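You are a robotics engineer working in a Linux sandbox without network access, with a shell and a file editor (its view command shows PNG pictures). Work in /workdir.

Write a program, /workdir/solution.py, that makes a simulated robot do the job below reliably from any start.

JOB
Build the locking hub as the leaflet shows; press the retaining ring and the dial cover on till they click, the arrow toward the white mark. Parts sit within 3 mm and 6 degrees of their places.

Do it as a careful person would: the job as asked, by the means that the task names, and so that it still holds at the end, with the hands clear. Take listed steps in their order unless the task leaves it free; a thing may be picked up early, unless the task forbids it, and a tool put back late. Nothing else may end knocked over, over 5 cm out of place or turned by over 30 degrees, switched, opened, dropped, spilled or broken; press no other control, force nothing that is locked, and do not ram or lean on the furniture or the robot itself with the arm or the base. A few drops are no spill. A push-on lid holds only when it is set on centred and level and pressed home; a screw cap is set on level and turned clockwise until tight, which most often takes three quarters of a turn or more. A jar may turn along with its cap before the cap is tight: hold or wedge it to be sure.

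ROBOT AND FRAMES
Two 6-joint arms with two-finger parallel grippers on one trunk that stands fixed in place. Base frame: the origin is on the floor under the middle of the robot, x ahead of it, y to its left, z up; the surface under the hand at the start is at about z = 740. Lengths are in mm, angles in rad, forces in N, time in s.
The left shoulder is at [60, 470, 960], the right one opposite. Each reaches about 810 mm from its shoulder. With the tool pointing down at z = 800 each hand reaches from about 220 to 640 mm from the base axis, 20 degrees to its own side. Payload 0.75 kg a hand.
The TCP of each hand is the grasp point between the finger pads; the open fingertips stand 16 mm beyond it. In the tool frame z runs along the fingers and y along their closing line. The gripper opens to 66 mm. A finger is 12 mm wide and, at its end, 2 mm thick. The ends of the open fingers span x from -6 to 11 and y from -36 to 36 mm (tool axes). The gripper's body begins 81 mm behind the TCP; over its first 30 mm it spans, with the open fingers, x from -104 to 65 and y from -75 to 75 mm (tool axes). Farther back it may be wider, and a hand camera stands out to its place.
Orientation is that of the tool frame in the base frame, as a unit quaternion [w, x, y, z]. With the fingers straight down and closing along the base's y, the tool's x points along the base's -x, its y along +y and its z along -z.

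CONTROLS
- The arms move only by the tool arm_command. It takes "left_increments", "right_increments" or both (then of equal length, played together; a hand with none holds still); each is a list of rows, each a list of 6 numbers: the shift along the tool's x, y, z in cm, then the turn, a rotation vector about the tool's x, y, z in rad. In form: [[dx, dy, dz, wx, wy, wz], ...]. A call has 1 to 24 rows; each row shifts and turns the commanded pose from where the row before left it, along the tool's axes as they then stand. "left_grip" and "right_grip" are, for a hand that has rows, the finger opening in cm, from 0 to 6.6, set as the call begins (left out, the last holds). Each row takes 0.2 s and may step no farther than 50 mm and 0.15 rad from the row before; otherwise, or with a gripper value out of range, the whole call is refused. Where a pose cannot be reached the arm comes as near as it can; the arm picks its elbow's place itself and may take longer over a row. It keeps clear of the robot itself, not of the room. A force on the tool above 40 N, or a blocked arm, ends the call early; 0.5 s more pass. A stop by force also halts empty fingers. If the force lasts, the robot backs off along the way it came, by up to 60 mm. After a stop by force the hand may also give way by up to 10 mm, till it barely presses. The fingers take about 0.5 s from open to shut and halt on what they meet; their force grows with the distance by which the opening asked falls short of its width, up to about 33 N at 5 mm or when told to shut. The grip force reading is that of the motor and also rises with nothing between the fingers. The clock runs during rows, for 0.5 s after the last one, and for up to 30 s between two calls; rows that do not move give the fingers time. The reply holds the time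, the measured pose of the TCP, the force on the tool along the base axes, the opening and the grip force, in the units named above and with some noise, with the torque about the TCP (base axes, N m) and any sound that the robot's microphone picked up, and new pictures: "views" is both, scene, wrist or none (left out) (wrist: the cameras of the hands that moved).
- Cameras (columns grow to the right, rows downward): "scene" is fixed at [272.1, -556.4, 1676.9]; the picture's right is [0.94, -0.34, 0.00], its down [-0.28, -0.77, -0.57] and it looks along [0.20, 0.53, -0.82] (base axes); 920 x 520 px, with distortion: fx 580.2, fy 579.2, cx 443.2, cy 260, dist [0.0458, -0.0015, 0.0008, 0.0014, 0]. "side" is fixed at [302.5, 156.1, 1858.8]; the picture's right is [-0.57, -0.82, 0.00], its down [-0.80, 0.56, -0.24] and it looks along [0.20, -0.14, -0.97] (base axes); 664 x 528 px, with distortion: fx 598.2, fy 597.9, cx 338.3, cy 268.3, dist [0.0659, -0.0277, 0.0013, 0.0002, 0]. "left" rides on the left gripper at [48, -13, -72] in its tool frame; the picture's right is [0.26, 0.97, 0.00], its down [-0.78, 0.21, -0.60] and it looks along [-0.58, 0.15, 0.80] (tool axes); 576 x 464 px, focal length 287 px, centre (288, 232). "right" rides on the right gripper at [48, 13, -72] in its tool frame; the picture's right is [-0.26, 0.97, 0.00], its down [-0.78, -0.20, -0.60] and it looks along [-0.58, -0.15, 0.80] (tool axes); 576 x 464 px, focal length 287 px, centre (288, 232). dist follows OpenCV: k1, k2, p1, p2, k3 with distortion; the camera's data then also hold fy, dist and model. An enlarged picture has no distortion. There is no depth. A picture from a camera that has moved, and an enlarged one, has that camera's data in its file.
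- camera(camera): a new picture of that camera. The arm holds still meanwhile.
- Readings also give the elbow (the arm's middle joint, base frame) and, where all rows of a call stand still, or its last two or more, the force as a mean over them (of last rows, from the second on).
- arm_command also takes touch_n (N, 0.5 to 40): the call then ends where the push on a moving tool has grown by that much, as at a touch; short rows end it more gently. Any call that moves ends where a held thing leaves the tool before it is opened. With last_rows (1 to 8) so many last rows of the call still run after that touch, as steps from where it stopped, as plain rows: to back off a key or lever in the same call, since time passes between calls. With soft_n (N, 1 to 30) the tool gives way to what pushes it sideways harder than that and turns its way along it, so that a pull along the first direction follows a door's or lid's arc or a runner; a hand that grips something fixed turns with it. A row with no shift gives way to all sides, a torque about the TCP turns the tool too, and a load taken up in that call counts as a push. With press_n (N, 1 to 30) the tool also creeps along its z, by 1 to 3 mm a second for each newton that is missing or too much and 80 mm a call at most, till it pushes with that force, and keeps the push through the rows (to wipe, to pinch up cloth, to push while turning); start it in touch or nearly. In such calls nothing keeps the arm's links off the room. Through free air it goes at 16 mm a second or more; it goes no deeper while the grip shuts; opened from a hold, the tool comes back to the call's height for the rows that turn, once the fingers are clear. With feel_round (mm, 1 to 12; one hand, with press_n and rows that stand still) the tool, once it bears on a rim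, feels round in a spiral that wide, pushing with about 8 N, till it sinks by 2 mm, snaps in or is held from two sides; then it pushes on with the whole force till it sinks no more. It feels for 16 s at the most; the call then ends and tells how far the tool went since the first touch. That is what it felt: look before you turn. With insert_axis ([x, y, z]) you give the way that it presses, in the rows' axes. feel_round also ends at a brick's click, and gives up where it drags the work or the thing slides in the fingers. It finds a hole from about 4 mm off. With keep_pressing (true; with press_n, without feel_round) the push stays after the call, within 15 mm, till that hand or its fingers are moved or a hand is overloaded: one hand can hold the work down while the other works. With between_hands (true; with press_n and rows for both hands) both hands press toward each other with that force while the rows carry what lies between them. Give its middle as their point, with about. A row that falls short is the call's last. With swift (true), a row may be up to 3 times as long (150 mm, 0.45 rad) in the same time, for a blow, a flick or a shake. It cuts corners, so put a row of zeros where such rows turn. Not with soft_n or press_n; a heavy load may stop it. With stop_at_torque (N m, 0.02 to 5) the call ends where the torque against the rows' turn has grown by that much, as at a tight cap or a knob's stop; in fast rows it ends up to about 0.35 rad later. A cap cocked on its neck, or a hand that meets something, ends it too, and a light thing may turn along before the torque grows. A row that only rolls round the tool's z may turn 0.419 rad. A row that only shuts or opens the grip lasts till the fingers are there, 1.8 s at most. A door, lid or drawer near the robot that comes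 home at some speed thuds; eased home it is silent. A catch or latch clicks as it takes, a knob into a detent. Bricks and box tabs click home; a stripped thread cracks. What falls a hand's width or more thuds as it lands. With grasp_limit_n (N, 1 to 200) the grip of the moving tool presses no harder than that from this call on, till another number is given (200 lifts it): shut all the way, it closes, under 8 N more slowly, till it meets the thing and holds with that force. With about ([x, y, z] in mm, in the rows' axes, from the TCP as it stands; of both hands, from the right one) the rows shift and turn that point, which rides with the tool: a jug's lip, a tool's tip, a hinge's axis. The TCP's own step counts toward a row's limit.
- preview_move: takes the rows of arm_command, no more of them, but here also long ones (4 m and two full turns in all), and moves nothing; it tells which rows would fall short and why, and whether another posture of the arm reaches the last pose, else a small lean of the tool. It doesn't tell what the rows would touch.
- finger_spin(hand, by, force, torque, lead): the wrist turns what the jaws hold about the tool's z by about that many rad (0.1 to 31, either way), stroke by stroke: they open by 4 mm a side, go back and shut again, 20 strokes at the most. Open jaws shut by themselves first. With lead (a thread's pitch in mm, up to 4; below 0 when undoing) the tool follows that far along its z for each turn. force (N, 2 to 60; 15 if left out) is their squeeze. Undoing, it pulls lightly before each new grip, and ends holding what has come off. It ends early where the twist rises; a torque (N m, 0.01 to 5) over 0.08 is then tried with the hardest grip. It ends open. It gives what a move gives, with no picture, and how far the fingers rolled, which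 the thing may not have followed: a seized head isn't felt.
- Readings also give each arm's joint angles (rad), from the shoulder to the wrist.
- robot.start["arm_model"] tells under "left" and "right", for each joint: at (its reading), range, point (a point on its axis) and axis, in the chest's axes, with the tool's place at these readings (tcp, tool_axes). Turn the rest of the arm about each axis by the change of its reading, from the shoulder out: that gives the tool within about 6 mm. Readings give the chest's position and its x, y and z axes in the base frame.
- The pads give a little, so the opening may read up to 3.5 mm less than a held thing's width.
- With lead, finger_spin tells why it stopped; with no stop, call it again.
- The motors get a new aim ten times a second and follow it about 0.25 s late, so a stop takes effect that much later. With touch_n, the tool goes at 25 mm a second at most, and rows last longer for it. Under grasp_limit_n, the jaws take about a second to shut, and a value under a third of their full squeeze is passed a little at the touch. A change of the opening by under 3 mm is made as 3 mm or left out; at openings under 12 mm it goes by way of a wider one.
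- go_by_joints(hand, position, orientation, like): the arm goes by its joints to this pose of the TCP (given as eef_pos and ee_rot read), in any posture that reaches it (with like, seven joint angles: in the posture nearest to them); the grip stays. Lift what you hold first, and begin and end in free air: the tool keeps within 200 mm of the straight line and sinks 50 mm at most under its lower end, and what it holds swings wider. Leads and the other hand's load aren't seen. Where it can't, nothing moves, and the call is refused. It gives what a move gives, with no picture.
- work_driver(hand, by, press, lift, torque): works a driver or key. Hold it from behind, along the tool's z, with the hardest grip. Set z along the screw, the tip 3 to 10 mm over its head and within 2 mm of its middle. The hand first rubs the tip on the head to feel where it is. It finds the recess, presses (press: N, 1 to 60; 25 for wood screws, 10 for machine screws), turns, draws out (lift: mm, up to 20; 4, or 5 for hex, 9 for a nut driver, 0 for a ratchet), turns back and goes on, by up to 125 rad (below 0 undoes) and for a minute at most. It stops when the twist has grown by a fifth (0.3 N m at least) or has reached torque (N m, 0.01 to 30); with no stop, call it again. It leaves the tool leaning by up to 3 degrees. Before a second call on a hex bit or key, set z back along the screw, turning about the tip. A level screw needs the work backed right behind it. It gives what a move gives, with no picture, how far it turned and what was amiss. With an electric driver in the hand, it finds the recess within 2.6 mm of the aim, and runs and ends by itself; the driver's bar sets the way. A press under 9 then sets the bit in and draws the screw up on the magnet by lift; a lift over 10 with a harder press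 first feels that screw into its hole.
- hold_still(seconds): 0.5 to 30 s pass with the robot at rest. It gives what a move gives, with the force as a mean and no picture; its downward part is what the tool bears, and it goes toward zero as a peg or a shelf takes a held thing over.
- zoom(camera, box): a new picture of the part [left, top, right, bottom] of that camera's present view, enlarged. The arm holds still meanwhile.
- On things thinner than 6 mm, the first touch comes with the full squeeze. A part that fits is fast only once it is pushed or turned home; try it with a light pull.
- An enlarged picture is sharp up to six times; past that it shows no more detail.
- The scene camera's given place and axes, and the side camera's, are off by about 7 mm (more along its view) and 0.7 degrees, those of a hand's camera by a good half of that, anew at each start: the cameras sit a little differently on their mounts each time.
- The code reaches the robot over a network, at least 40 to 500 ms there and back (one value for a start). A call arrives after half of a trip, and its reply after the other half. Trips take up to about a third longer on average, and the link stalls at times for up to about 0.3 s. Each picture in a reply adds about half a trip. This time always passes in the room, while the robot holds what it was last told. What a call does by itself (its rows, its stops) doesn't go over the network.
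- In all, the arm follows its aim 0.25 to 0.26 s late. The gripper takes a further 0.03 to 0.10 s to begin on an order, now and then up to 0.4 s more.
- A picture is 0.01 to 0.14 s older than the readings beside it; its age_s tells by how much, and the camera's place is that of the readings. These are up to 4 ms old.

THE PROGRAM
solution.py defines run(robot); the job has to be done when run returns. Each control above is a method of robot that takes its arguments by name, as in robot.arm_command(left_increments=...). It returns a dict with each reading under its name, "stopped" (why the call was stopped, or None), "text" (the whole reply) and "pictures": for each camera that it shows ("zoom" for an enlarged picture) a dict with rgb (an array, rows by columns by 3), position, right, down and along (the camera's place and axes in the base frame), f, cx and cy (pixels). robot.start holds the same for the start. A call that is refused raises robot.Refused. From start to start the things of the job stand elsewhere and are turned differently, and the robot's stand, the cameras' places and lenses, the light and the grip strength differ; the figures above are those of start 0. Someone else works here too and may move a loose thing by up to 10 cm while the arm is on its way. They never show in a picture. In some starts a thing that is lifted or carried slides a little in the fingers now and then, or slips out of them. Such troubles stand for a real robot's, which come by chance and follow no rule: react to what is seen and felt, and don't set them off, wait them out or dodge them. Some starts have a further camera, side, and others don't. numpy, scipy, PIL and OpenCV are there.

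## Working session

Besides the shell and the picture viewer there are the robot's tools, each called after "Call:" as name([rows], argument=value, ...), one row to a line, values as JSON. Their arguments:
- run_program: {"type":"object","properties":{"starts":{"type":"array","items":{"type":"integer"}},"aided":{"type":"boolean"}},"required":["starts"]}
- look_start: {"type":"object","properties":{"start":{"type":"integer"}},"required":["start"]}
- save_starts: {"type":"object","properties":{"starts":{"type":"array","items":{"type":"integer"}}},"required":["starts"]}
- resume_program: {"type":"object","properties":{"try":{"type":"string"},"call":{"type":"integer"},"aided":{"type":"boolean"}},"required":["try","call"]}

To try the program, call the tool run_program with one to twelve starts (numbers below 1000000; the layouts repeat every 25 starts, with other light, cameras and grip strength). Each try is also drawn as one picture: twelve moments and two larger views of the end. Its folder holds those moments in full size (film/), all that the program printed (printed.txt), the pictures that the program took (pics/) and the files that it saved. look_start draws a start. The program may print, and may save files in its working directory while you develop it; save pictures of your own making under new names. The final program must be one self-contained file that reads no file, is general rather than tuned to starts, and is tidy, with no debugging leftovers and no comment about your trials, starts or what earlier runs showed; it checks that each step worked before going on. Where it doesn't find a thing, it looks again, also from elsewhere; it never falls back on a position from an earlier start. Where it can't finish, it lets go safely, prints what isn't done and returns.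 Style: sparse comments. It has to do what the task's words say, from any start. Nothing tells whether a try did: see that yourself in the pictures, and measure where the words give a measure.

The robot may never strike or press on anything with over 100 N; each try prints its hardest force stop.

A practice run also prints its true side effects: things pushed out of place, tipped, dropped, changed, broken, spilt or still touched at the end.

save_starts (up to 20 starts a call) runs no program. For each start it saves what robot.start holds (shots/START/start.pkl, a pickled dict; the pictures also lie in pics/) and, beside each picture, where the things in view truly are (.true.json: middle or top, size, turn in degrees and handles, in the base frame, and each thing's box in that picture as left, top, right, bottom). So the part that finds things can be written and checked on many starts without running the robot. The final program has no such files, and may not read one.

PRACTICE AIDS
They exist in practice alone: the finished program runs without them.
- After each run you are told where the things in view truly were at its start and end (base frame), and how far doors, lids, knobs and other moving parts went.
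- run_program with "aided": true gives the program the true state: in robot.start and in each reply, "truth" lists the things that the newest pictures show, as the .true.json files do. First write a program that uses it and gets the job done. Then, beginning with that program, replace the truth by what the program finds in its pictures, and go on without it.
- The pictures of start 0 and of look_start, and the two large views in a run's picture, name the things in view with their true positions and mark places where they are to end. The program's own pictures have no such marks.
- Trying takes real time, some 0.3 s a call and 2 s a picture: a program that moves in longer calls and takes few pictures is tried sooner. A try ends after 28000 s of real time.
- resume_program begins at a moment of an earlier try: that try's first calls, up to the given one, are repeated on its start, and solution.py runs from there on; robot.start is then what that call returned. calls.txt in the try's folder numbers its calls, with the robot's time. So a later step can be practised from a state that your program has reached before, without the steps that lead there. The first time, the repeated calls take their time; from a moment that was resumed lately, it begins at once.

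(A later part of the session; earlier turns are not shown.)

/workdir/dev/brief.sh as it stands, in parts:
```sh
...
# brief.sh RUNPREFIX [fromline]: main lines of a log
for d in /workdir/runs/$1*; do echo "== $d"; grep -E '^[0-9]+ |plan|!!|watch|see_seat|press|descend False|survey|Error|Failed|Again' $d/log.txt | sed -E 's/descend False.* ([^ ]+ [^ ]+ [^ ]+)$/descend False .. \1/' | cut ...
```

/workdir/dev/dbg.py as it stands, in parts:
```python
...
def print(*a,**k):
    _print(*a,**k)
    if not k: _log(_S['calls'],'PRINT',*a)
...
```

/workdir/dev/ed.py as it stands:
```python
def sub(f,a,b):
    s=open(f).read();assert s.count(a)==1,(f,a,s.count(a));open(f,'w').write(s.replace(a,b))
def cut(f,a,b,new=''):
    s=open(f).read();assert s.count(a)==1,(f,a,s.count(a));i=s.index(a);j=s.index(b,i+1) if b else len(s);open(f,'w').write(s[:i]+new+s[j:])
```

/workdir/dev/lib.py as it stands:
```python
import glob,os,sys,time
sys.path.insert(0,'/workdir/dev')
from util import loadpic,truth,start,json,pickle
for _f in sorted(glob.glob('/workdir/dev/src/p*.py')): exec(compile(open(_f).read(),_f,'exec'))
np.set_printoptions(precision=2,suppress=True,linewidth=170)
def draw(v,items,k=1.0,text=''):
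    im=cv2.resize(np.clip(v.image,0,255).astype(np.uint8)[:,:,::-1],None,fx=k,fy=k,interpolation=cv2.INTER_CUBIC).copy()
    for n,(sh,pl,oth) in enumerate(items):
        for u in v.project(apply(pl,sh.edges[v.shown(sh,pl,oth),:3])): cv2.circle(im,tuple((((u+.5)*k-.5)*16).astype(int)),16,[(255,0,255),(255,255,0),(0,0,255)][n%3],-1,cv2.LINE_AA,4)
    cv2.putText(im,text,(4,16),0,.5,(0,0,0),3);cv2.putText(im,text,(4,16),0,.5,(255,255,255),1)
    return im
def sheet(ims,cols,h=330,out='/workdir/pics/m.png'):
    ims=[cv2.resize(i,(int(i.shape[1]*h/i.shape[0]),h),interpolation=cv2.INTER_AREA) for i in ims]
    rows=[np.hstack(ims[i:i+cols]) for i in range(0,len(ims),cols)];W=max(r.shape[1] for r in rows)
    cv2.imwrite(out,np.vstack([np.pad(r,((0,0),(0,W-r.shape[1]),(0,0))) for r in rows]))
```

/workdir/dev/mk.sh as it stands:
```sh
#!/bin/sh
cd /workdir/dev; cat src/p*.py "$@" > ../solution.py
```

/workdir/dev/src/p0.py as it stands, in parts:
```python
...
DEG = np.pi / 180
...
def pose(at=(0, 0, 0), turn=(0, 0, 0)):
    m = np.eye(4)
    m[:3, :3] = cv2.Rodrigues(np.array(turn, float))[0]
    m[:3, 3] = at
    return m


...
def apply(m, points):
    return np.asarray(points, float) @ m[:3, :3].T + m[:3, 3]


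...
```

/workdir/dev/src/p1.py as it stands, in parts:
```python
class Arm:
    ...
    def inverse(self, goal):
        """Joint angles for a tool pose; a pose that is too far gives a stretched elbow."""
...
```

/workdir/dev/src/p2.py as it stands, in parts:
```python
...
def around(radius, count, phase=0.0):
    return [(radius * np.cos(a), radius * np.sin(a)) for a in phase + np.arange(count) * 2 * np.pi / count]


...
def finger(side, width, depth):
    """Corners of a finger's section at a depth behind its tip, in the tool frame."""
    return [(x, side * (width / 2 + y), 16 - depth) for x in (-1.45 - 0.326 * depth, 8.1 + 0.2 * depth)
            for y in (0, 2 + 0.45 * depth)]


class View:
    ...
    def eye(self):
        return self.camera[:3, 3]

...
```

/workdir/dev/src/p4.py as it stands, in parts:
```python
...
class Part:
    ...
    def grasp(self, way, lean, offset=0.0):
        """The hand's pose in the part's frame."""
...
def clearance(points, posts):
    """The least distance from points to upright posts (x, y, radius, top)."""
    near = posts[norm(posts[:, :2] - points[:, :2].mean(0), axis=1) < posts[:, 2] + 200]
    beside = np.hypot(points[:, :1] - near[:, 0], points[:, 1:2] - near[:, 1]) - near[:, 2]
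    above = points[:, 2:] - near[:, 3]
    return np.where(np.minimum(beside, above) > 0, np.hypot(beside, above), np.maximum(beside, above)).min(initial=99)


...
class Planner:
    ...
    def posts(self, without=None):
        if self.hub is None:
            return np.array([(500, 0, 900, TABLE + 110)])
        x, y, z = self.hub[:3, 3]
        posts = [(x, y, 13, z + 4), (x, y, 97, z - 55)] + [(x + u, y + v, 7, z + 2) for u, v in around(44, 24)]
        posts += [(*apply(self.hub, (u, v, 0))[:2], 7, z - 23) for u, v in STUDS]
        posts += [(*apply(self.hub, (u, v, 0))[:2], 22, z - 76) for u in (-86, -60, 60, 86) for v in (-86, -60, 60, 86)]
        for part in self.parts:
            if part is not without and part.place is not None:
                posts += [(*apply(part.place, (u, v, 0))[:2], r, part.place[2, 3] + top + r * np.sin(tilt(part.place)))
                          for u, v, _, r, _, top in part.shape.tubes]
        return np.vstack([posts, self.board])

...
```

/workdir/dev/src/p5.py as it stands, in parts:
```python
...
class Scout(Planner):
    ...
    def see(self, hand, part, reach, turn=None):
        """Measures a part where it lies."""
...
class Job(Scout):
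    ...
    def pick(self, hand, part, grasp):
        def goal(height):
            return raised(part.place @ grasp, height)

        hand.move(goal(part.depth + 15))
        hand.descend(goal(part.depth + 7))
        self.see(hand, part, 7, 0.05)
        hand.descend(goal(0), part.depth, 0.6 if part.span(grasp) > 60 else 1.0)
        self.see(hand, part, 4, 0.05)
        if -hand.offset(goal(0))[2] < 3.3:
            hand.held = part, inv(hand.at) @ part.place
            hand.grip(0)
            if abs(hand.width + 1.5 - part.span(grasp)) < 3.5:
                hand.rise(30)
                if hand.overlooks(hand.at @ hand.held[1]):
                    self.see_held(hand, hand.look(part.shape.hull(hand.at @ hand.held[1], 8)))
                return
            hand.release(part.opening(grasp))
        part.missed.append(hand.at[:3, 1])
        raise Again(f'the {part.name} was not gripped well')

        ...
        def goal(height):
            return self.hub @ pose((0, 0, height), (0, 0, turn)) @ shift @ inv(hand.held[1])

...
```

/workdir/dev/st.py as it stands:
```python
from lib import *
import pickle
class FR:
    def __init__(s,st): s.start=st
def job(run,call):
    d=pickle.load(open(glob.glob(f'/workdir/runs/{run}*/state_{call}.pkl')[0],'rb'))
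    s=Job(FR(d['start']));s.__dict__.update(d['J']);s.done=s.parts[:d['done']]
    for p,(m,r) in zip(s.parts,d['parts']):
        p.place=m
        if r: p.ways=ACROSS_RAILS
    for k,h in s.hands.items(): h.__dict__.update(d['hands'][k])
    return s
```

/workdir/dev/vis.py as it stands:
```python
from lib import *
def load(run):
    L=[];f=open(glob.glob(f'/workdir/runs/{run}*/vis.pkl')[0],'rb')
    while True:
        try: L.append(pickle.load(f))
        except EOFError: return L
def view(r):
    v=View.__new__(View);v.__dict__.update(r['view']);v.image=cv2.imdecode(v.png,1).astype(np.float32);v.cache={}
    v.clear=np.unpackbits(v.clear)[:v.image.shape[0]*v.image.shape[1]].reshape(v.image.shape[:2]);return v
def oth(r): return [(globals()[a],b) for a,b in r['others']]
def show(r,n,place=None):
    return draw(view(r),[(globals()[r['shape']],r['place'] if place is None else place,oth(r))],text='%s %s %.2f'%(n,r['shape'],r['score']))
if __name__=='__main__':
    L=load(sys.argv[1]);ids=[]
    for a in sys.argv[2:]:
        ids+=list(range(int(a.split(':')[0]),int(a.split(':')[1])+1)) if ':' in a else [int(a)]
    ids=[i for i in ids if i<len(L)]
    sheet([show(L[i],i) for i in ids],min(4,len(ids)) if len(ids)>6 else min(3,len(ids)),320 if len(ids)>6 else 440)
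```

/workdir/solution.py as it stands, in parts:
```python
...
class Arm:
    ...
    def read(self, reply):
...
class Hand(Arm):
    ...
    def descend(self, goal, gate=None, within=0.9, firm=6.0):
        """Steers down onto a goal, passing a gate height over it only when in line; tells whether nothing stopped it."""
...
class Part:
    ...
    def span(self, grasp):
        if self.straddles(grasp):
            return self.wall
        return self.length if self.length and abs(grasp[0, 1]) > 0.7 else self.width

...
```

```bash
cd /workdir/dev; grep -E '^[0-9]+ |plan|DROP|rummage|grip \(1\) 0|descend False|see_seat' -A0 ../runs/043_start3/log.txt | grep -v '^--' | sed -E 's/descend False.* ([^ ]+ [^ ]+ [^ ]+)$/descend False .. \1/' | cut -c1-150 | head -150; grep -A2 DROP ../runs/043_start3/log.txt
```

```text
11 fit thrust washer
  18 see_seat (7) None
18 find thrust washer
18 survey  
  25 plan (0) right lean 0 q [ 0.55 -0.75  1.46 -0.2   0.78 -0.36] spot None
  27 plan (0) right lean 19 q [ 0.55 -0.87  1.67 -0.33  0.48  0.78] spot None
30 pick right thrust washer 
  32 descend False 0.9,0.4,18 1.1,0.4,18(F25)
  34 descend False 0.1,0.6,29 0.3,0.5,29(F33)
35 PRINT Trying again: the thrust washer was not gripped well.
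35 recover
  36 plan (0) right lean 0 q [ 0.48 -0.74  1.37 -0.    0.93  0.79] spot None
  38 plan (0) right lean 0 q [ 0.48 -0.74  1.39  0.01  0.91  0.86] spot None
41 pick right thrust washer 
  43 descend False 0.9,1.0,20 1.3,1.2,20(F22)
  45 descend False 1.1,1.6,31 1.2,1.7,31(F24)
46 PRINT Trying again: the thrust washer was not gripped well.
46 recover
  47 plan (0) right lean 10 q [ 0.42 -0.66  1.24  0.16  1.12  0.72] spot None
  49 plan (0) right lean 19 q [ 0.56 -0.86  1.66 -0.34  0.5   0.82] spot None
52 pick right thrust washer 
  54 descend False 1.3,3.0,18 1.2,2.9,18(F24)
  56 descend False 0.5,3.7,29 0.5,3.7,29(F24)
57 PRINT Trying again: the thrust washer was not gripped well.
57 recover
  58 plan (0) right wall lean 8 q [ 0.54 -0.79  1.47 -0.07  0.75  0.4 ] spot [440. -60.]
  60 plan (0) right lean 0 q [ 0.48 -0.75  1.39  0.    0.9   0.87] spot None
63 pick right thrust washer 
  65 descend False 1.7,-0.8,21 1.9,-0.8,21(F25)
  67 descend False 1.5,-0.5,32 1.6,-0.4,32(F26)
68 PRINT Trying again: the thrust washer was not gripped well.
68 recover
  70 plan (0) right wall lean 0 q [ 0.44 -0.78  1.44  0.02  0.9   0.82] spot [ 320. -140.]
  72 plan (0) right wall lean 0 q [ 0.52 -0.72  1.34  0.02  0.93  0.34] spot [440. -60.]
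75 pick right thrust washer 
  87 descend False .. 0.6,0.0,2 0.4,-0.3,1 0.5,-0.3,1(F8)
  89 grip (1) 0 -> 10.5
91 put_down right 
  97 descend False .. -0.7,-0.5,23 -1.1,-1.1,19 1.1,1.3,18(F11)
  99 plan (0) right lean 0 q [ 0.81 -0.35  0.72  0.03  1.21  0.01] spot None
  103 plan (0) right lean 0 q [ 0.82 -0.36  0.76  0.01  1.16  0.02] spot None
106 pick right thrust washer 
  119 descend False .. -0.2,-0.0,2 -0.1,-0.0,2 -0.1,-0.0,2(F9)
  121 grip (1) 0 -> 51.1
123 insert thrust washer
  143 see_seat (3) [-1.2 -0.2 -0.4] tilt [0.2 0.2] yaw -0.0
143 fit drive gear
  143 plan (0) right lean 0 q [ 0.77 -0.64  1.26  0.02  0.95  0.03] spot None
  145 plan (0) right lean 0 q [ 0.77 -0.64  1.25  0.01  0.96  0.03] spot None
148 pick right drive gear 
  163 grip (1) 0 -> 50.3
165 insert drive gear
  190 see_seat (3) [ 0.  -0.3 -0.1] tilt [0.2 0. ] yaw -0.8
190 fit retaining ring
  190 plan (0) right lean 14 q [ 0.8  -0.36  0.78 -0.2   0.66  0.4 ] spot None
  192 plan (0) right lean 24 q [ 0.82 -0.3   0.62 -0.26  0.88  0.64] spot None
195 pick right retaining ring 
  206 grip (1) 0 -> 38.2
DROP retaining ring [-100, -70, 20]
214 PRINT Trying again: the retaining ring is not in the fingers.
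214 recover
215 find retaining ring
215 survey  
  222 plan (0) right lean 0 q [ 0.47 -0.82  1.69 -0.4   0.64  0.61] spot None
  225 plan (0) right lean 10 q [ 0.46 -0.82  1.69 -0.35  0.63 -0.33] spot None
228 pick right retaining ring 
  238 descend False .. -0.1,-0.2,5 -0.2,-0.2,3(F5) -0.1,-0.2,3(F7)
  240 grip (1) 0 -> 38.6
242 insert retaining ring
257 push retaining ring
  269 descend False .. -0.0,-0.5,9 -0.2,0.0,8 0.2,0.5,6(F9)
  276 see_seat (3) [-0.5 -0.1 -0.3] tilt [ 0.8 -0.1] yaw 0.0
276 fit return spring
  276 plan (0) right lean 0 q [ 1.01 -0.46  0.99  0.05  0.87 -0.06] spot None
  278 plan (0) right lean 0 q [ 1.02 -0.35  0.72  0.01  1.21 -0.03] spot None
281 pick right return spring 
  295 grip (1) 0 -> 61.6
DROP return spring [-12, 8, 20]
302 PRINT Trying again: the return spring is not in the fingers.
302 recover
  305 see_seat (2) [10.2 -8.6 33.2] tilt [-1.8  2.7] yaw -0.0
  305 plan (0) right lean 8 q [ 0.43 -0.69  1.06  0.01  1.08  0.41] spot None
  307 plan (0) right lean 8 q [ 0.47 -0.72  1.1  -0.06  1.04  0.21] spot None
310 pick right return spring 
  323 grip (1) 0 -> 61.6
325 insert return spring
  343 see_seat (2) [-1.   0.3 -0.6] tilt [ 0.9 -0.7] yaw 0.0
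343 fit clutch ring
  343 plan (0) right wall lean 0 q [ 0.62 -0.89  1.78 -0.    0.69 -0.41] spot None
  345 plan (0) right wall lean 0 q [ 0.6  -0.87  1.77  0.03  0.69 -0.47] spot None
348 pick right clutch ring 
  360 grip (1) 0 -> 14.8
362 insert clutch ring
  384 see_seat (3) [ 0.5  0.3 -0.1] tilt [0.2 0.2] yaw -0.6
384 fit cam cup
  384 plan (0) right lean 0 q [-0.03 -0.47  0.9   0.02  1.14 -0.04] spot None
  386 plan (0) right lean 0 q [-0.04 -0.46  0.88  0.03  1.15 -0.05] spot None
389 pick right cam cup 
  404 grip (1) 0 -> 22.2
DROP cam cup [-60, -120, 20]
411 PRINT Trying again: the cam cup is not in the fingers.
411 recover
412 find cam cup
412 survey  
  443 rummage 271 (510, -370) ['0.88', '0.88', '0.88', '0.88'] [ 523.2 -395.7  757.4] tilt [-0.3  0.1] yaw -1.3
  443 plan (0) right lean 0 q [ 0.15 -0.7   1.36  0.03  0.91 -0.11] spot None
  447 plan (0) right lean 0 q [ 0.15 -0.7   1.36  0.03  0.92 -0.11] spot None
450 pick right cam cup 
  462 grip (1) 0 -> 22.2
464 insert cam cup
  481 see_seat (3) [ 0.2 -0.3  0. ] tilt [-0.1  0.1] yaw -0.0
481 fit dial spring
  481 plan (0) right lean 0 q [ 0.14 -0.68  1.37  0.04  0.87  0.11] spot None
  483 plan (0) right lean 0 q [ 0.14 -0.66  1.34  0.03  0.9   0.12] spot None
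486 pick right dial spring 
  499 grip (1) 0 -> 29.2
DROP dial spring [-20, 10, 20]
506 PRINT Trying again: the dial spring is not in the fingers.
506 recover
  514 see_seat (7) None
514 find dial spring
514 survey  
  544 rummage 386 (510, -220) ['0.49', '0.54', '0.55', '0.56'] None
  546 rummage 421 (660, -220) ['0.46', '0.52', '0.53', '0.55'] None
  548 rummage 456 (510, -370) ['0.38', '0.38', '0.40', '0.64'] None
  550 rummage 491 (510, -70) ['0.32', '0.33', '0.35', '0.36'] None
  552 rummage 526 (660, -370) ['0.70', '0.72', '0.73', '0.73'] None
  554 rummage 561 (360, -220) ['0.39', '0.41', '0.42', '0.43'] None
  556 rummage 596 (660, -70) ['0.76', '0.78', '0.79', '0.80'] None
  558 rummage 610 (360, -370) ['0.42', '0.43', '0.47', '0.53'] None
  560 rummage 624 (360, -70) ['0.30', '0.32', '0.34', '0.34'] None
  562 rummage 638 (510, -520) ['0.38', '0.40', '0.40', '0.42'] None
  564 rummage 652 (660, -520) ['0.31', '0.36', '0.37', '0.43'] None
  567 rummage 666 (510, 80) ['0.32', '0.32', '0.33', '0.34'] None
  570 rummage 680 (360, -520) ['0.48', '0.48', '0.53', '0.68'] None
  573 rummage 694 (660, 80) ['0.30', '0.31', '0.31', '0.32'] None
  575 rummage 708 (360, 80) ['0.00', '0.19', '0.20', '0.20'] None
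  577 rummage 722 (510, 230) ['0.00', '0.18', '0.18', '0.18'] None
  579 rummage 736 (660, 230) ['0.34', '0.35', '0.37', '0.37'] None
  581 rummage 750 (360, 230) ['0.18', '0.18', '0.18', '0.30'] None
  583 rummage 764 (510, 380) ['0.27', '0.29', '0.30', '0.30'] None
  585 rummage 778 (660, 380) ['0.28', '0.28', '0.29', '0.29'] None
  587 rummage 792 (360, 380) ['0.26', '0.27', '0.27', '0.28'] None
587 PRINT Stopped: the dial spring was not found. Not fitted: dial spring, dial cover
587 withdraw
587 recover
DROP retaining ring [-100, -70, 20]
  211 !! heard: thud
      T retaining ring [457.0, -323.0, 750.0] -95.0 0
--
DROP return spring [-12, 8, 20]
      T return spring [547.0, -241.0, 836.0] 148.0 3
  299 grip (1) 72 -> 65.9
--
DROP cam cup [-60, -120, 20]
  408 !! heard: thud
      T dial spring [524.0, -398.0, 746.0] 65.0 0
--
DROP dial spring [-20, 10, 20]
      T dial spring [494.0, -243.0, 790.0] 65.0 107
  503 grip (1) 39 -> 39.4
```

View /workdir/runs/043_start3/film.png

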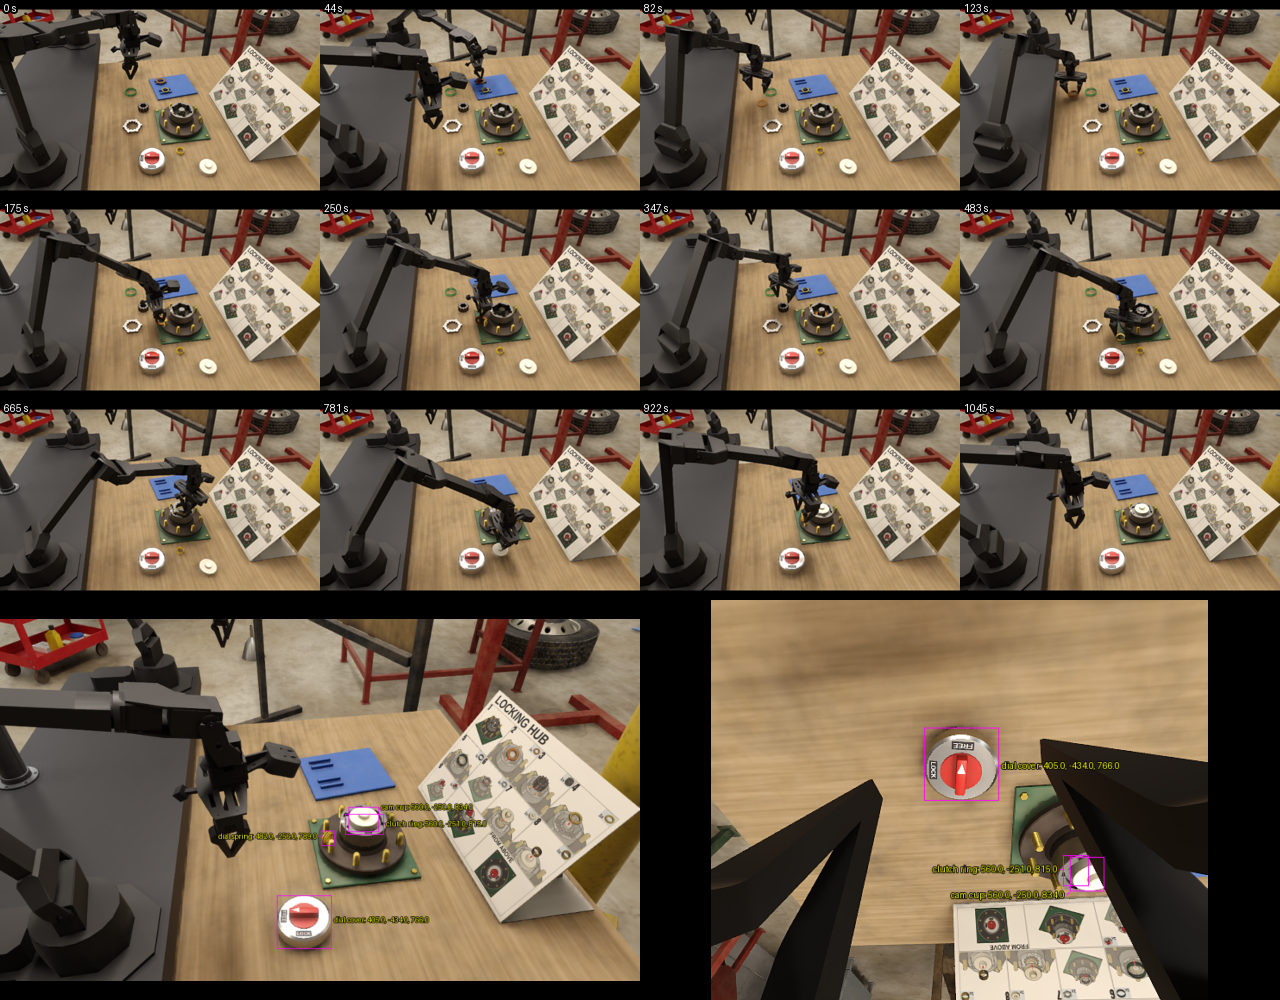

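```bash
cd /workdir/dev; for f in ../runs/03[4-8]*/log.txt; do awk '/^[0-9]+ pick /{k=1;next} k&&/descend/{k=0; if($3=="False") print FILENAME,$0}' $f; done | cut -c1-200; cat > e.py <<'E'
from ed import *
sub('src/p4.py',"""        posts = [(x, y, 13, z + 4), (x, y, 97, z - 55)] + [(x + u, y + v, 7, z + 2) for u, v in around(44, 24)]
""","""        inside = without is not None and without.place is not None and norm((without.place - self.hub)[:2, 3]) < 40
        posts = [(x, y, 13 if inside else 50, z + 4), (x, y, 97, z - 55)] + [(x + u, y + v, 6, z) for u, v in around(44, 24)]
""")
E
python e.py; ls ../runs | grep start14; cat t7.py; cut -c1-200 ../runs/036_start14/log.txt | tail -22
```

```text
../runs/037_start12/log.txt   209 descend False -1.8,-3.2,15 -0.7,-2.4,16 0.4,-1.5,16(F8)
036_start14
from st import *
import lib
def rep(s,p):
    t=time.time()
    try:
        h,g,spot=s.plan(p)
    except Failed as e: print('  ',e);return
    if g is None: print('   none');return
    G=p.place@g
    print('  ',h.side,'lean %.0f world %.0f cam %s'%(np.arccos(-g[2,2])/DEG,np.arccos(-G[2,2])/DEG,'near' if G[2,0]<0 else 'far'),h.inverse(G),'cost %.1f'%s.cost(h,G,66,s.posts(p)),
      None if spot is None else (spot[:2,3],h.inverse(spot@g),round(s.cost(h,spot@g,66,s.posts(p)),1)),'%.1fs'%(time.time()-t))
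if __name__=='__main__':
  for L in ([-44, -37, -29, -20, -10, 0, 8, 14, 19, 24, 29, 34, 39,44,49,54],):
    for run,call in (('035_start2',82),('035_start8',87),('035_start9',84),('035_start5',None)):
        if call is None: call=sorted(int(f.split('_')[-1][:-4]) for f in glob.glob(f'/workdir/runs/{run}/state_*'))[1]
        s=job(run,call);p=s.parts[1];print(run,p.place[:3,3],p.place[:3,2]/DEG);rep(s,p)
  File "solution.py", line 1183, in fit
    self.fetch(part)
    ~~~~~~~~~~^^^^^^
  File "solution.py", line 1080, in fetch
    hand, grasp, spot = self.approach(part)
                        ~~~~~~~~~~~~~^^^^^^
  File "solution.py", line 1027, in approach
    raise Failed(f'the {part.name} is out of reach')
<run_path>.Failed: the drive gear is out of reach

87 PRINT **k)
                    ~^^^^^^^^^^^^^
  File "solution.py", line 1183, in fit
    self.fetch(part)
    ~~~~~~~~~~^^^^^^
  File "solution.py", line 1080, in fetch
    hand, grasp, spot = self.approach(part)
                        ~~~~~~~~~~~~~^^^^^^
  File "solution.py", line 1027, in approach
    raise Failed(f'the {part.name} is out of reach')
<run_path>.Failed: the drive gear is out of reach
```

Call:
look_start(start=14)

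```text
time_s: 0.0
left_eef_pos: [325.5, 140.3, 1051.1]
left_ee_rot: [-0.004, 0.0, 1.0, 0.004]
left_ft_force: [-0.6, 0.1, 0.4]
left_moment: [0.0, -0.01, -0.03]
left_width: 66.0
left_gripper_force: 0.1
left_joint angles: [0.892, 0.229, 0.0, 1.302, 0.002, 1.625, 0.892]
left_elbow: [139.0, 371.9, 1238.9]
right_eef_pos: [320.3, -726.2, 1066.4]
right_ee_rot: [-0.014, 0.0, 1.0, 0.013]
right_ft_force: [0.0, 1.0, 0.2]
right_moment: [0.04, 0.02, 0.01]
right_width: 66.0
right_gripper_force: 0.0
right_joint angles: [-0.777, 0.045, 0.0, 1.496, -0.002, 1.639, -0.777]
right_elbow: [112.1, -521.0, 1257.0]
chest position: [0.0, 0.2, 960.1]
chest axes: [[1.0, 0.0, 0.0], [0.0, 1.0, 0.0], [0.0, 0.0, 1.0]]
pictures: runs/044_start14/pics/000_scene.png, runs/044_start14/pics/000_right.png, runs/044_start14/pics/000_left.png, runs/044_start14/pics/000_side.png
```

View /workdir/runs/044_start14/pics/000_scene.png

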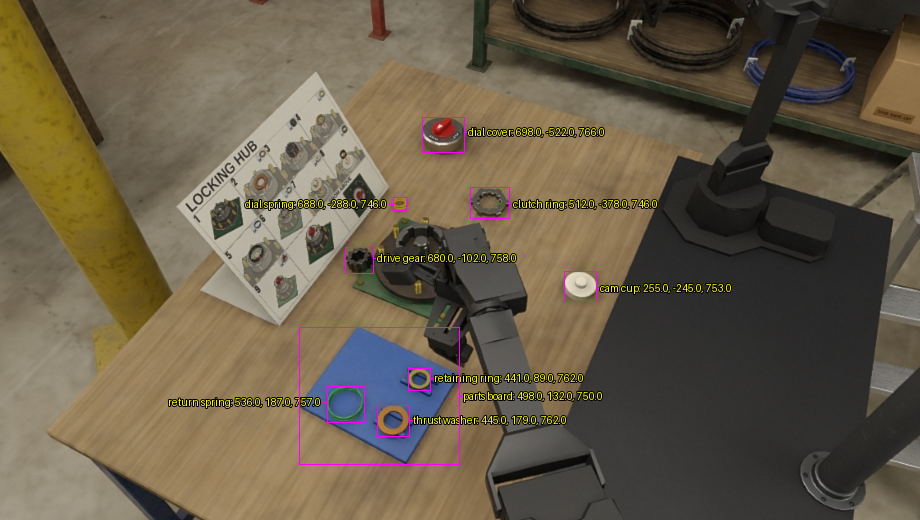

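```bash
cd /workdir/dev; grep -B3 -A14 'fit drive' ../runs/036_start14/log.txt | cut -c1-200; python - <<'E'
import json,glob
for f in glob.glob('/workdir/runs/044_start14/pics/*scene*true*')+glob.glob('/workdir/shots/14/pics/*scene*true*'):
    d=json.load(open(f));d=d.get('things',d) if isinstance(d,dict) else d
    for t in d: print({k:v for k,v in t.items() if k!='box'})
    break
E
ls ../runs/036_start14/state*; python vis.py 036_start14 $(grep -A14 'fit drive' ../runs/036_start14/log.txt | grep -o 'v[0-9]* GEAR' | tr -dc '0-9\n')
```

```text
   v40 WASHER r8 0.39 [ 551.1 -163.5  834.2] d [-10.2  -9.   -0.9] tilt [2.3 3.1] yaw 178.8 0.2s
   v41 WASHER r8 0.17 [ 553.3 -160.7  839.3] d [-8.  -6.2 -0.8] tilt [-6.7  3.5] yaw 178.9 0.1s
  84 see_seat (3) [-0.6 -0.7 -0.3] tilt [-0.4  0.1] yaw -0.0
84 fit drive gear
  84 plan (0) None
  86 grip (1) 66 -> 65.4
   v42 GEAR r50 0.76 [ 685.8 -108.5  773. ] d [ 3.  -3.3  2. ] tilt [12.5 -0.1] yaw -11.7 0.3s
  87 plan (0) None
Traceback (most recent call last):
  File "solution.py", line 1325, in run
    try: _run(_Robot(robot))
         ~~~~^^^^^^^^^^^^^^^
  File "solution.py", line 1215, in run
    Job(robot).build()
    ~~~~~~~~~~~~~~~~^^
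  File "solution.py", line 1195, in build
    self.fit(part)
    ~~~~~~~~^^^^^^
{'name': 'thrust washer', 'centre': [445.0, 179.0, 762.0], 'size': [54.0, 54.0, 4.0], 'yaw': -92.0, 'tilt': 0, 'foot_top_z': [760.0, 764.0]}
{'name': 'drive gear', 'centre': [680.0, -102.0, 758.0], 'size': [51.0, 51.0, 26.0], 'yaw': 169.0, 'tilt': 13, 'foot_top_z': [739.0, 777.0]}
{'name': 'return spring', 'centre': [536.0, 187.0, 757.0], 'size': [63.0, 63.0, 14.0], 'yaw': 99.0, 'tilt': 0, 'foot_top_z': [750.0, 764.0]}
{'name': 'dial spring', 'centre': [688.0, -288.0, 746.0], 'size': [30.0, 30.0, 12.0], 'yaw': -147.0, 'tilt': 0, 'foot_top_z': [740.0, 752.0]}
{'name': 'clutch ring', 'centre': [512.0, -378.0, 746.0], 'size': [85.0, 79.0, 12.0], 'yaw': 142.0, 'tilt': 0, 'foot_top_z': [740.0, 752.0]}
{'name': 'cam cup', 'centre': [255.0, -245.0, 753.0], 'size': [62.0, 62.0, 26.0], 'yaw': -22.0, 'tilt': 0, 'foot_top_z': [740.0, 766.0]}
{'name': 'retaining ring', 'centre': [441.0, 89.0, 762.0], 'size': [40.0, 40.0, 5.0], 'yaw': -92.0, 'tilt': 0, 'foot_top_z': [760.0, 765.0]}
{'name': 'dial cover', 'centre': [698.0, -522.0, 766.0], 'size': [100.0, 100.0, 52.0], 'yaw': 170.0, 'tilt': 0, 'foot_top_z': [740.0, 792.0]}
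{'name': 'parts board', 'centre': [498.0, 132.0, 750.0], 'size': [190.0, 220.0, 20.0], 'yaw': -92.0, 'tilt': 0, 'foot_top_z': [740.0, 760.0]}
../runs/036_start14/state_12.pkl
../runs/036_start14/state_84.pkl
```

View /workdir/pics/m.png

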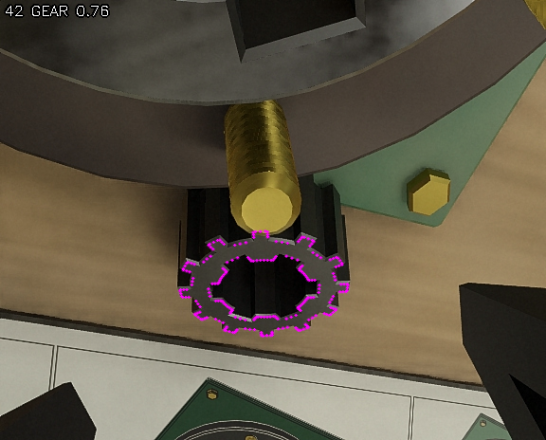

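```bash
cd /workdir/dev; cat > t16.py <<'E'
from st import *
from scipy.optimize import differential_evolution as de
s=job('036_start14',84);h=s.right;h.sag=np.eye(4);print(h.links,h.shoulder)
s.hub=pose((560,-150,827),(0,0,np.pi));p=s.parts[1]
p.place=pose((683,-102,770.7),(0,13*DEG,0))
posts=s.posts(p)
rail=[(x,y,z) for x in(-25,30) for y in np.linspace(-75,75,16) for z in(-81,-96,-111)]
cube=[(54+13*a,14+13*b,-81+13*c) for a,b,c in np.random.default_rng(0).normal(size=(80,3))/1 for a,b,c in [np.array([a,b,c])/norm([a,b,c])]]
d405=[(x,y,z) for x in(-104,-60) for y in(-24,0,24) for z in(-81,-111,-140)]
motor=[(35*np.cos(a),35*np.sin(a),z) for a in np.arange(12)*np.pi/6 for z in(-120,-150,-180,-210,-240)]
def ev(x,off,w,depth,show=False):
    way,lean,roll=x
    p.depth=depth
    G=p.place@p.grasp(way,lean,off)@pose((0,0,12))@pose(turn=(roll,0,0))@pose((0,0,-12))
    q=h.inverse(G)
    fing=[pt for side in(-1,1) for d in range(0,75,5) for pt in finger(side,w,d)]
    c=[clearance(apply(G,P),posts) for P in(rail,cube,d405,motor,fing)]
    lim=min((-0.165-q[1])*200,(q[2]-0.15)*100,(q[4]-0.1)*100,(2.3-abs(q[3]))*100)
    if show: print('way %.0f lean %.0f world %.0f az %.0f roll %.0f'%(way/DEG,lean/DEG,np.arccos(-G[2,2])/DEG,np.arctan2(G[1,2],G[0,2])/DEG,roll/DEG),'q',q,'clear',np.round(c,1))
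    return -min(min(c),lim+5)
for off,w,depth in[(0,66,11),(0,66,6),(19.5,26,6),(-19.5,26,6),(0,0,5)]:
  for b in [(-40,15),(15,110)]:
    r=de(ev,[(b[0]*DEG,b[1]*DEG),(0,85*DEG),(-.15,.15)],args=(off,w,depth),seed=1,maxiter=25,popsize=12,polish=False,tol=1e-3)
    print(off,w,depth,'%.1f'%-r.fun,end=' ');ev(r.x,off,w,depth,True)
E
python t16.py
```

```text
(0, np.float64(305.8510258279346), np.float64(299.9633810984267), 0, np.float64(199.74936795895013), 0) [  60.  -469.8  960.1]
0 66 11 -6.9 way -1 lean 54 world 41 az 12 roll -8 q [ 0.61 -0.11  0.33 -0.41  0.71  0.79] clear [-6.9 -6.9 78.3 12.5 -2.5]
0 66 11 -10.7 way 52 lean 52 world 44 az 56 roll 4 q [ 0.43 -0.09  0.32  0.57  0.73 -0.67] clear [-10.4 -10.7  78.6  12.7  -0.8]
0 66 6 -4.5 way -2 lean 55 world 43 az 9 roll -7 q [ 0.62 -0.12  0.35 -0.48  0.71  0.86] clear [-4.5 -4.4 78.4 14.8  0.2]
0 66 6 -8.0 way 55 lean 52 world 45 az 56 roll 7 q [ 0.43 -0.1   0.33  0.58  0.73 -0.72] clear [-8.  -8.  80.1 17.1 -2.4]
19.5 26 6 -21.8 way 15 lean 16 world 3 az 22 roll 3 q [ 0.56 -0.03  0.   -0.01  1.54  0.31] clear [57.8 36.5 99.  84.6 16. ]
19.5 26 6 -2.2 way 17 lean 57 world 45 az 13 roll 5 q [ 0.64 -0.13  0.38 -0.48  0.63  0.7 ] clear [-2.1 -2.2 80.7 11.9  5.1]
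-19.5 26 6 -8.7 way -10 lean 52 world 40 az -0 roll -8 q [ 0.62 -0.1   0.28 -0.51  0.86  0.96] clear [-8.6 -8.7 77.  21.2  5.2]
-19.5 26 6 -3.9 way 34 lean 54 world 46 az 53 roll -9 q [ 0.4  -0.12  0.39  0.62  0.66 -0.55] clear [-3.9 -3.9 87.5 18.7 -2.2]
0 0 5 -4.4 way -3 lean 55 world 42 az 10 roll -8 q [ 0.61 -0.12  0.34 -0.46  0.72  0.85] clear [-4.4 -4.3 79.5 17.   4.1]
0 0 5 -7.6 way 51 lean 54 world 47 az 58 roll 1 q [ 0.41 -0.1   0.34  0.67  0.73 -0.75] clear [-7.3 -7.5 80.9 16.2 -3.6]
```

```bash
cd /workdir/dev; cat > e.py <<'E'
from ed import *
sub('src/p5.py',"""        hand.descend(goal(part.depth + 7))
        self.see(hand, part, 7, 0.05)
        hand.descend(goal(0), part.depth, 0.6 if part.span(grasp) > 60 else 1.0)
        self.see(hand, part, 4, 0.05)
""","""        if hand.descend(goal(part.depth + 7)):
            self.see(hand, part, 7, 0.05)
            hand.descend(goal(0), part.depth, 0.6 if part.span(grasp) > 60 else 1.0)
            self.see(hand, part, 4, 0.05)
""")
E
python e.py; echo '{}' > cfg.json; ./mk.sh dbg.py; python -c "import ast;ast.parse(open('/workdir/solution.py').read())"
```

```text
(no output)
```

Call:
run_program(starts=[20,21,22,23,24])

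```text
start 20: the program ran to its end; ended at 1014 s after 572 calls; force stops 0; side effects: none; picture: runs/045_start20/film.png
truly, at the start (base frame, mm): thrust washer middle [464.0, 204.0, 762.0], turned -110.0 degrees; drive gear middle [542.0, 101.0, 763.0], turned 62.0 degrees; return spring middle [456.0, -41.0, 752.0], turned 74.0 degrees; dial spring middle [684.0, -202.0, 746.0], turned -73.0 degrees; clutch ring middle [387.0, -323.0, 746.0], turned -67.0 degrees; cam cup middle [618.0, -324.0, 753.0], turned 147.0 degrees; retaining ring middle [433.0, 119.0, 762.0], turned -110.0 degrees; dial cover middle [723.0, -517.0, 766.0], turned 132.0 degrees; parts board middle [500.0, 142.0, 750.0], turned -110.0 degrees
truly, at the end (base frame, mm): thrust washer middle [560.0, -150.0, 797.0], turned -168.0 degrees; drive gear middle [560.0, -150.0, 812.0], turned 30.0 degrees; return spring middle [560.0, -149.0, 802.0], turned -2.0 degrees; dial spring middle [691.0, -204.0, 746.0], turned -81.0 degrees; clutch ring middle [560.0, -149.0, 815.0], turned -90.0 degrees; cam cup middle [560.0, -149.0, 834.0], turned 160.0 degrees; retaining ring middle [560.0, -150.0, 828.0], turned -166.0 degrees; dial cover middle [723.0, -517.0, 766.0], turned 132.0 degrees; parts board middle [500.0, 142.0, 750.0], turned -110.0 degrees
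Trying again: the dial spring was not gripped well.
Trying again: the dial spring was not gripped well.
Trying again: the dial spring was not gripped well.
Trying again: the dial spring was not gripped well.
Trying again: the dial spring was not gripped well.
Trying again: the dial spring was not gripped well.
Trying again: the dial spring was not gripped well.
Trying again: the dial spring was not gripped well.
Trying again: the dial spring was not gripped well.
Trying again: the dial spring was not gripped well.
Stopped: the dial spring could not be fitted. Not fitted: dial spring, dial cover

start 21: the program ran to its end; ended at 654 s after 535 calls; force stops 0; side effects: none; picture: runs/045_start21/film.png
truly, at the start (base frame, mm): thrust washer middle [524.0, 119.0, 762.0], turned -87.0 degrees; drive gear middle [597.0, 255.0, 753.0], turned -153.0 degrees; return spring middle [289.0, -71.0, 747.0], turned 90.0 degrees; dial spring middle [421.0, 63.0, 746.0], turned -16.0 degrees; clutch ring middle [348.0, -253.0, 746.0], turned -82.0 degrees; cam cup middle [372.0, -360.0, 753.0], turned 6.0 degrees; retaining ring middle [529.0, 29.0, 762.0], turned -87.0 degrees; dial cover middle [706.0, -542.0, 766.0], turned -54.0 degrees; parts board middle [581.0, 77.0, 750.0], turned -87.0 degrees
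truly, at the end (base frame, mm): thrust washer middle [560.0, -150.0, 797.0], turned -170.0 degrees; drive gear middle [560.0, -150.0, 812.0], turned 150.0 degrees; return spring middle [560.0, -150.0, 802.0], turned 59.0 degrees; dial spring middle [558.0, -151.0, 843.0], turned -46.0 degrees; clutch ring middle [560.0, -150.0, 815.0], turned -150.0 degrees; cam cup middle [559.0, -151.0, 834.0], turned 5.0 degrees; retaining ring middle [560.0, -150.0, 828.0], turned -63.0 degrees; dial cover middle [560.0, -150.0, 848.0], turned -91.0 degrees
Trying again: the retaining ring does not go in.

start 22: the program ran to its end; ended at 712 s after 479 calls; force stops 0; side effects: none; picture: runs/045_start22/film.png
truly, at the start (base frame, mm): thrust washer middle [549.0, 282.0, 762.0], turned -81.0 degrees; drive gear middle [336.0, 12.0, 753.0], turned -92.0 degrees; return spring middle [713.0, 281.0, 757.0], turned 64.0 degrees; dial spring middle [400.0, -115.0, 746.0], turned -136.0 degrees; clutch ring middle [542.0, -272.0, 746.0], turned -146.0 degrees; cam cup middle [548.0, -443.0, 753.0], turned -115.0 degrees; retaining ring middle [563.0, 193.0, 762.0], turned -81.0 degrees; dial cover middle [307.0, -150.0, 766.0], turned 178.0 degrees; parts board middle [610.0, 246.0, 750.0], turned -81.0 degrees
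truly, at the end (base frame, mm): thrust washer middle [560.0, -50.0, 797.0], turned -89.0 degrees; drive gear middle [560.0, -50.0, 812.0], turned -90.0 degrees; return spring middle [560.0, -51.0, 802.0], turned 13.0 degrees; clutch ring middle [559.0, -50.0, 815.0], turned -150.0 degrees; cam cup middle [560.0, -50.0, 834.0], turned -101.0 degrees; retaining ring middle [560.0, -50.0, 828.0], turned -141.0 degrees; dial cover middle [560.0, -50.0, 848.0], turned -90.0 degrees; parts board middle [610.0, 247.0, 750.0], turned -81.0 degrees
Trying again: the thrust washer was not gripped well.

start 23: the program ran to its end; ended at 724 s after 490 calls; force stops 1, the hardest at 40 N; side effects: none; picture: runs/045_start23/film.png
truly, at the start (base frame, mm): thrust washer middle [463.0, 167.0, 762.0], turned -86.0 degrees; drive gear middle [699.0, 116.0, 753.0], turned -115.0 degrees; return spring middle [378.0, -42.0, 747.0], turned 2.0 degrees; dial spring middle [673.0, -346.0, 746.0], turned -165.0 degrees; clutch ring middle [368.0, -161.0, 746.0], turned -111.0 degrees; cam cup middle [430.0, -443.0, 753.0], turned 52.0 degrees; retaining ring middle [469.0, 77.0, 762.0], turned -86.0 degrees; dial cover middle [619.0, -477.0, 766.0], turned 40.0 degrees; parts board middle [521.0, 125.0, 750.0], turned -86.0 degrees
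truly, at the end (base frame, mm): thrust washer middle [560.0, -151.0, 797.0], turned -164.0 degrees; drive gear middle [560.0, -150.0, 812.0], turned 90.0 degrees; return spring middle [559.0, -151.0, 802.0], turned -26.0 degrees; dial spring middle [559.0, -150.0, 843.0], turned -149.0 degrees; clutch ring middle [560.0, -150.0, 815.0], turned -150.0 degrees; cam cup middle [560.0, -150.0, 834.0], turned 53.0 degrees; retaining ring middle [560.0, -150.0, 828.0], turned 166.0 degrees; dial cover middle [560.0, -150.0, 848.0], turned -91.0 degrees
Trying again: the arm was stopped on its way.
Trying again: there is no room for the drive gear.
Trying again: there is no room for the drive gear.
Trying again: there is no room for the drive gear.
Trying again: there is no room for the drive gear.
Trying again: the drive gear has slipped.

start 24: the program ran to its end; ended at 701 s after 532 calls; force stops 0; side effects: none; picture: runs/045_start24/film.png
truly, at the start (base frame, mm): thrust washer middle [554.0, 168.0, 762.0], turned -83.0 degrees; drive gear middle [718.0, 142.0, 763.0], turned 70.0 degrees; return spring middle [326.0, -12.0, 747.0], turned 125.0 degrees; dial spring middle [379.0, -107.0, 746.0], turned -16.0 degrees; clutch ring middle [386.0, -303.0, 746.0], turned -173.0 degrees; cam cup middle [510.0, -412.0, 753.0], turned -78.0 degrees; retaining ring middle [564.0, 78.0, 762.0], turned -83.0 degrees; dial cover middle [675.0, -473.0, 766.0], turned 15.0 degrees
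truly, at the end (base frame, mm): thrust washer middle [560.0, -150.0, 797.0], turned -170.0 degrees; drive gear middle [560.0, -150.0, 812.0], turned 90.0 degrees; return spring middle [559.0, -150.0, 802.0], turned 89.0 degrees; dial spring middle [559.0, -151.0, 843.0], turned -31.0 degrees; clutch ring middle [560.0, -150.0, 815.0], turned -150.0 degrees; cam cup middle [560.0, -150.0, 834.0], turned -69.0 degrees; retaining ring middle [560.0, -150.0, 828.0], turned -165.0 degrees; dial cover middle [560.0, -150.0, 848.0], turned -90.0 degrees
```

```bash
cd /workdir/dev; awk '/fit dial spring/{f=1} f' ../runs/045_start20/log.txt | cut -c1-210 | head -64; python vis.py 045_start20 $(awk '/fit dial spring/{f=1} f' ../runs/045_start20/log.txt | grep -o 'v[0-9]* DIAL' | tr -dc '0-9\n' | head -8)
```

```text
362 fit dial spring
  362 plan (0) right lean 29 q [ 0.31 -0.25  0.61  0.47  0.75 -0.74] spot None
   v119 DIAL_SPRING r50 0.84 [ 685.7 -203.7  750.1] d [ 4.2  1.7 -1. ] tilt [ 0.2 -0.1] yaw -0.0 0.1s
   v120 RING r6 0.47 [ 694.8 -201.2  737.2] d [  9.1   2.5 -12.9] tilt [ -3.9 -10.3] yaw -0.2 0.1s
   v121 DIAL_SPRING r6 0.84 [ 685.6 -203.7  750.2] d [-0.1 -0.   0.1] tilt [ 0.2 -0.1] yaw -0.0 0.0s
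  364 plan (0) right lean 34 q [ 0.32 -0.24  0.61  0.41  0.72 -0.71] spot None
  366 grip (1) 48 -> 47.9
   v122 DIAL_SPRING r30 0.86 [ 685.7 -202.   751.1] d [-0.3  1.8  0.9] tilt [-0.1 -0.3] yaw -0.0 0.1s
367 pick right dial spring 
  371 descend True -1.6,2.7,6 0.7,2.3,5 0.5,1.1,2 0.4,0.7,1(F5)
   v123 DIAL_SPRING r7 0.84 [ 685.3 -202.5  751.2] d [-0.2 -0.2  0.1] tilt [0.1 0. ] yaw -0.0 0.1s
  375 descend False 0.6,0.9,15 0.9,0.7,14(F5) 2.1,0.5,13 3.3,-0.8,12(F7)
   v124 DIAL_SPRING r4 0.84 [ 685.6 -202.3  751.1] d [ 0.2  0.1 -0.1] tilt [-0.1 -0. ] yaw -0.0 0.1s
376 PRINT Trying again: the dial spring was not gripped well.
376 recover
  377 plan (0) right wall lean 37 q [ 0.3  -0.27  0.69  0.48  0.61  2.35] spot [ 540. -320.]
  379 grip (1) 66 -> 65.9
   v125 DIAL_SPRING r50 0.84 [ 685.6 -204.1  749.7] d [ 0.1 -1.8 -1.4] tilt [0.  0.3] yaw -0.0 0.1s
   v126 RING r6 0.49 [ 695.9 -201.2  735.4] d [ 10.3   3.  -14.3] tilt [-2.3 -2.4] yaw 0.1 0.1s
   v127 DIAL_SPRING r6 0.84 [ 685.6 -204.1  749.7] d [-0. -0.  0.] tilt [0.1 0.2] yaw -0.0 0.0s
  380 plan (0) right wall lean 37 q [ 0.3  -0.27  0.7   0.49  0.61  2.33] spot [ 540. -320.]
  383 grip (1) 16 -> 16.0
   v128 DIAL_SPRING r30 0.85 [ 684.  -200.7  748.1] d [-1.7  3.  -1.7] tilt [ 3.  -7.3] yaw -0.1 0.1s
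384 pick right dial spring 
  387 descend True -0.4,0.5,7 -0.2,1.0,4 -1.2,1.0,1
   v129 DIAL_SPRING r7 0.73 [ 684.2 -201.1  749.9] d [ 0.2 -0.4  1.9] tilt [ 3.6 -5.8] yaw -0.2 0.1s
  396 descend False -1.5,1.3,13 1.0,0.4,10 0.8,-0.2,8 -0.5,-0.2,6 -0.7,-0.4,3 1.2,0.2,3 2.5,0.5,3 1.6,-0.1,2 1.4,-0.4,2(F7)
   v130 DIAL_SPRING r4 0.76 [ 684.5 -199.8  746.5] d [ 0.3  1.4 -3.4] tilt [  4.8 -10.1] yaw -0.1 0.1s
397 PRINT Trying again: the dial spring was not gripped well.
397 recover
  398 plan (0) right wall lean 34 q [ 0.3  -0.24  0.64  0.51  0.66 -0.49] spot [ 580. -360.]
  401 grip (1) 66 -> 65.9
   v131 DIAL_SPRING r50 0.85 [ 685.6 -203.4  750. ] d [ 1.1 -3.6  3.5] tilt [ 0.3 -0. ] yaw -0.1 0.1s
   v132 RING r6 0.49 [ 695.  -202.   737.5] d [  9.4   1.3 -12.6] tilt [-7.5 10. ] yaw 0.3 0.1s
   v133 DIAL_SPRING r6 0.85 [ 685.6 -203.4  750. ] d [-0.  0. -0.] tilt [0.2 0.1] yaw -0.1 0.0s
  402 plan (0) right wall lean 37 q [ 0.3  -0.27  0.7   0.5   0.6   2.33] spot [ 540. -320.]
  405 grip (1) 16 -> 16.1
   v134 DIAL_SPRING r30 0.84 [ 683.8 -201.1  749.3] d [-2.3  2.2 -0.9] tilt [ 3.4 -6.1] yaw -0.1 0.1s
406 pick right dial spring 
  410 descend True 0.9,0.2,8 0.0,1.1,5 0.2,0.1,2 0.7,-0.2,1
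   v135 DIAL_SPRING r7 0.75 [ 686.1 -206.1  751.9] d [-0.1 -0.7  4.5] tilt [ 1.6 -6.1] yaw -0.1 0.1s
  418 descend False 0.7,1.1,12 1.1,-0.2,10 0.6,-0.5,8 -0.3,-0.5,4 1.1,-0.0,4(F5) 1.3,0.8,4(F6) 2.0,1.4,3 2.6,1.0,3(F9)
   v136 DIAL_SPRING r4 0.72 [ 688.  -203.7  751.6] d [ 1.9  2.4 -0.3] tilt [ 4.  -9.7] yaw -0.2 0.1s
419 PRINT Trying again: the dial spring was not gripped well.
419 recover
  420 plan (0) right lean 34 q [ 0.3  -0.23  0.59  0.51  0.74 -0.63] spot None
  423 grip (1) 66 -> 65.9
   v137 DIAL_SPRING r50 0.85 [ 685.7 -191.5  752.2] d [-2.3 12.1  0.6] tilt [-0.1 -4.1] yaw -0.0 0.1s
   v138 RING r6 0.53 [ 696.2 -185.9  734.4] d [ 10.5   5.6 -17.9] tilt [  1.1 -13.3] yaw 0.0 0.1s
   v139 DIAL_SPRING r6 0.85 [ 685.7 -191.5  752.2] d [ 0.   0.  -0.1] tilt [-0.2 -4.1] yaw -0.0 0.0s
  424 plan (0) right wall lean 37 q [ 0.3  -0.25  0.67  0.53  0.63  2.4 ] spot [ 540. -320.]
  427 grip (1) 16 -> 16.1
   v140 DIAL_SPRING r30 0.84 [ 686.8 -202.2  749.8] d [ 1.3 -4.3 -0.4] tilt [ 0.7 -3.6] yaw -0.1 0.1s
428 pick right dial spring 
  431 descend True -0.4,0.5,7 -0.9,0.3,3 0.2,-0.3,1
   v141 DIAL_SPRING r7 0.75 [ 687.3 -205.2  751.6] d [ 0.  -0.4  2.6] tilt [ 1.1 -5.8] yaw -0.0 0.1s
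  436 descend False 0.0,0.8,14 0.1,0.6,13 -0.3,0.5,9 -1.4,0.2,4 -0.8,0.6,3(F7)
   v142 DIAL_SPRING r4 0.74 [ 687.2 -203.8  750.4] d [-0.2  1.4 -1.2] tilt [ -0.9 -10.1] yaw 0.1 0.1s
437 PRINT Trying again: the dial spring was not gripped well.
437 recover
  438 plan (0) right wall lean 34 q [ 0.32 -0.29  0.74  0.37  0.52 -0.28] spot [ 580. -360.]
  441 grip (1) 66 -> 65.9
   v143 DIAL_SPRING r50 0.83 [ 687.5 -191.9  752. ] d [ 0.3 11.9  1.6] tilt [-1.2 -2.7] yaw 0.2 0.1s
   v144 RING r6 0.48 [ 690.  -191.8  749.8] d [ 2.5  0.2 -2.2] tilt [-2.9  2.7] yaw 0.3 0.1s
```

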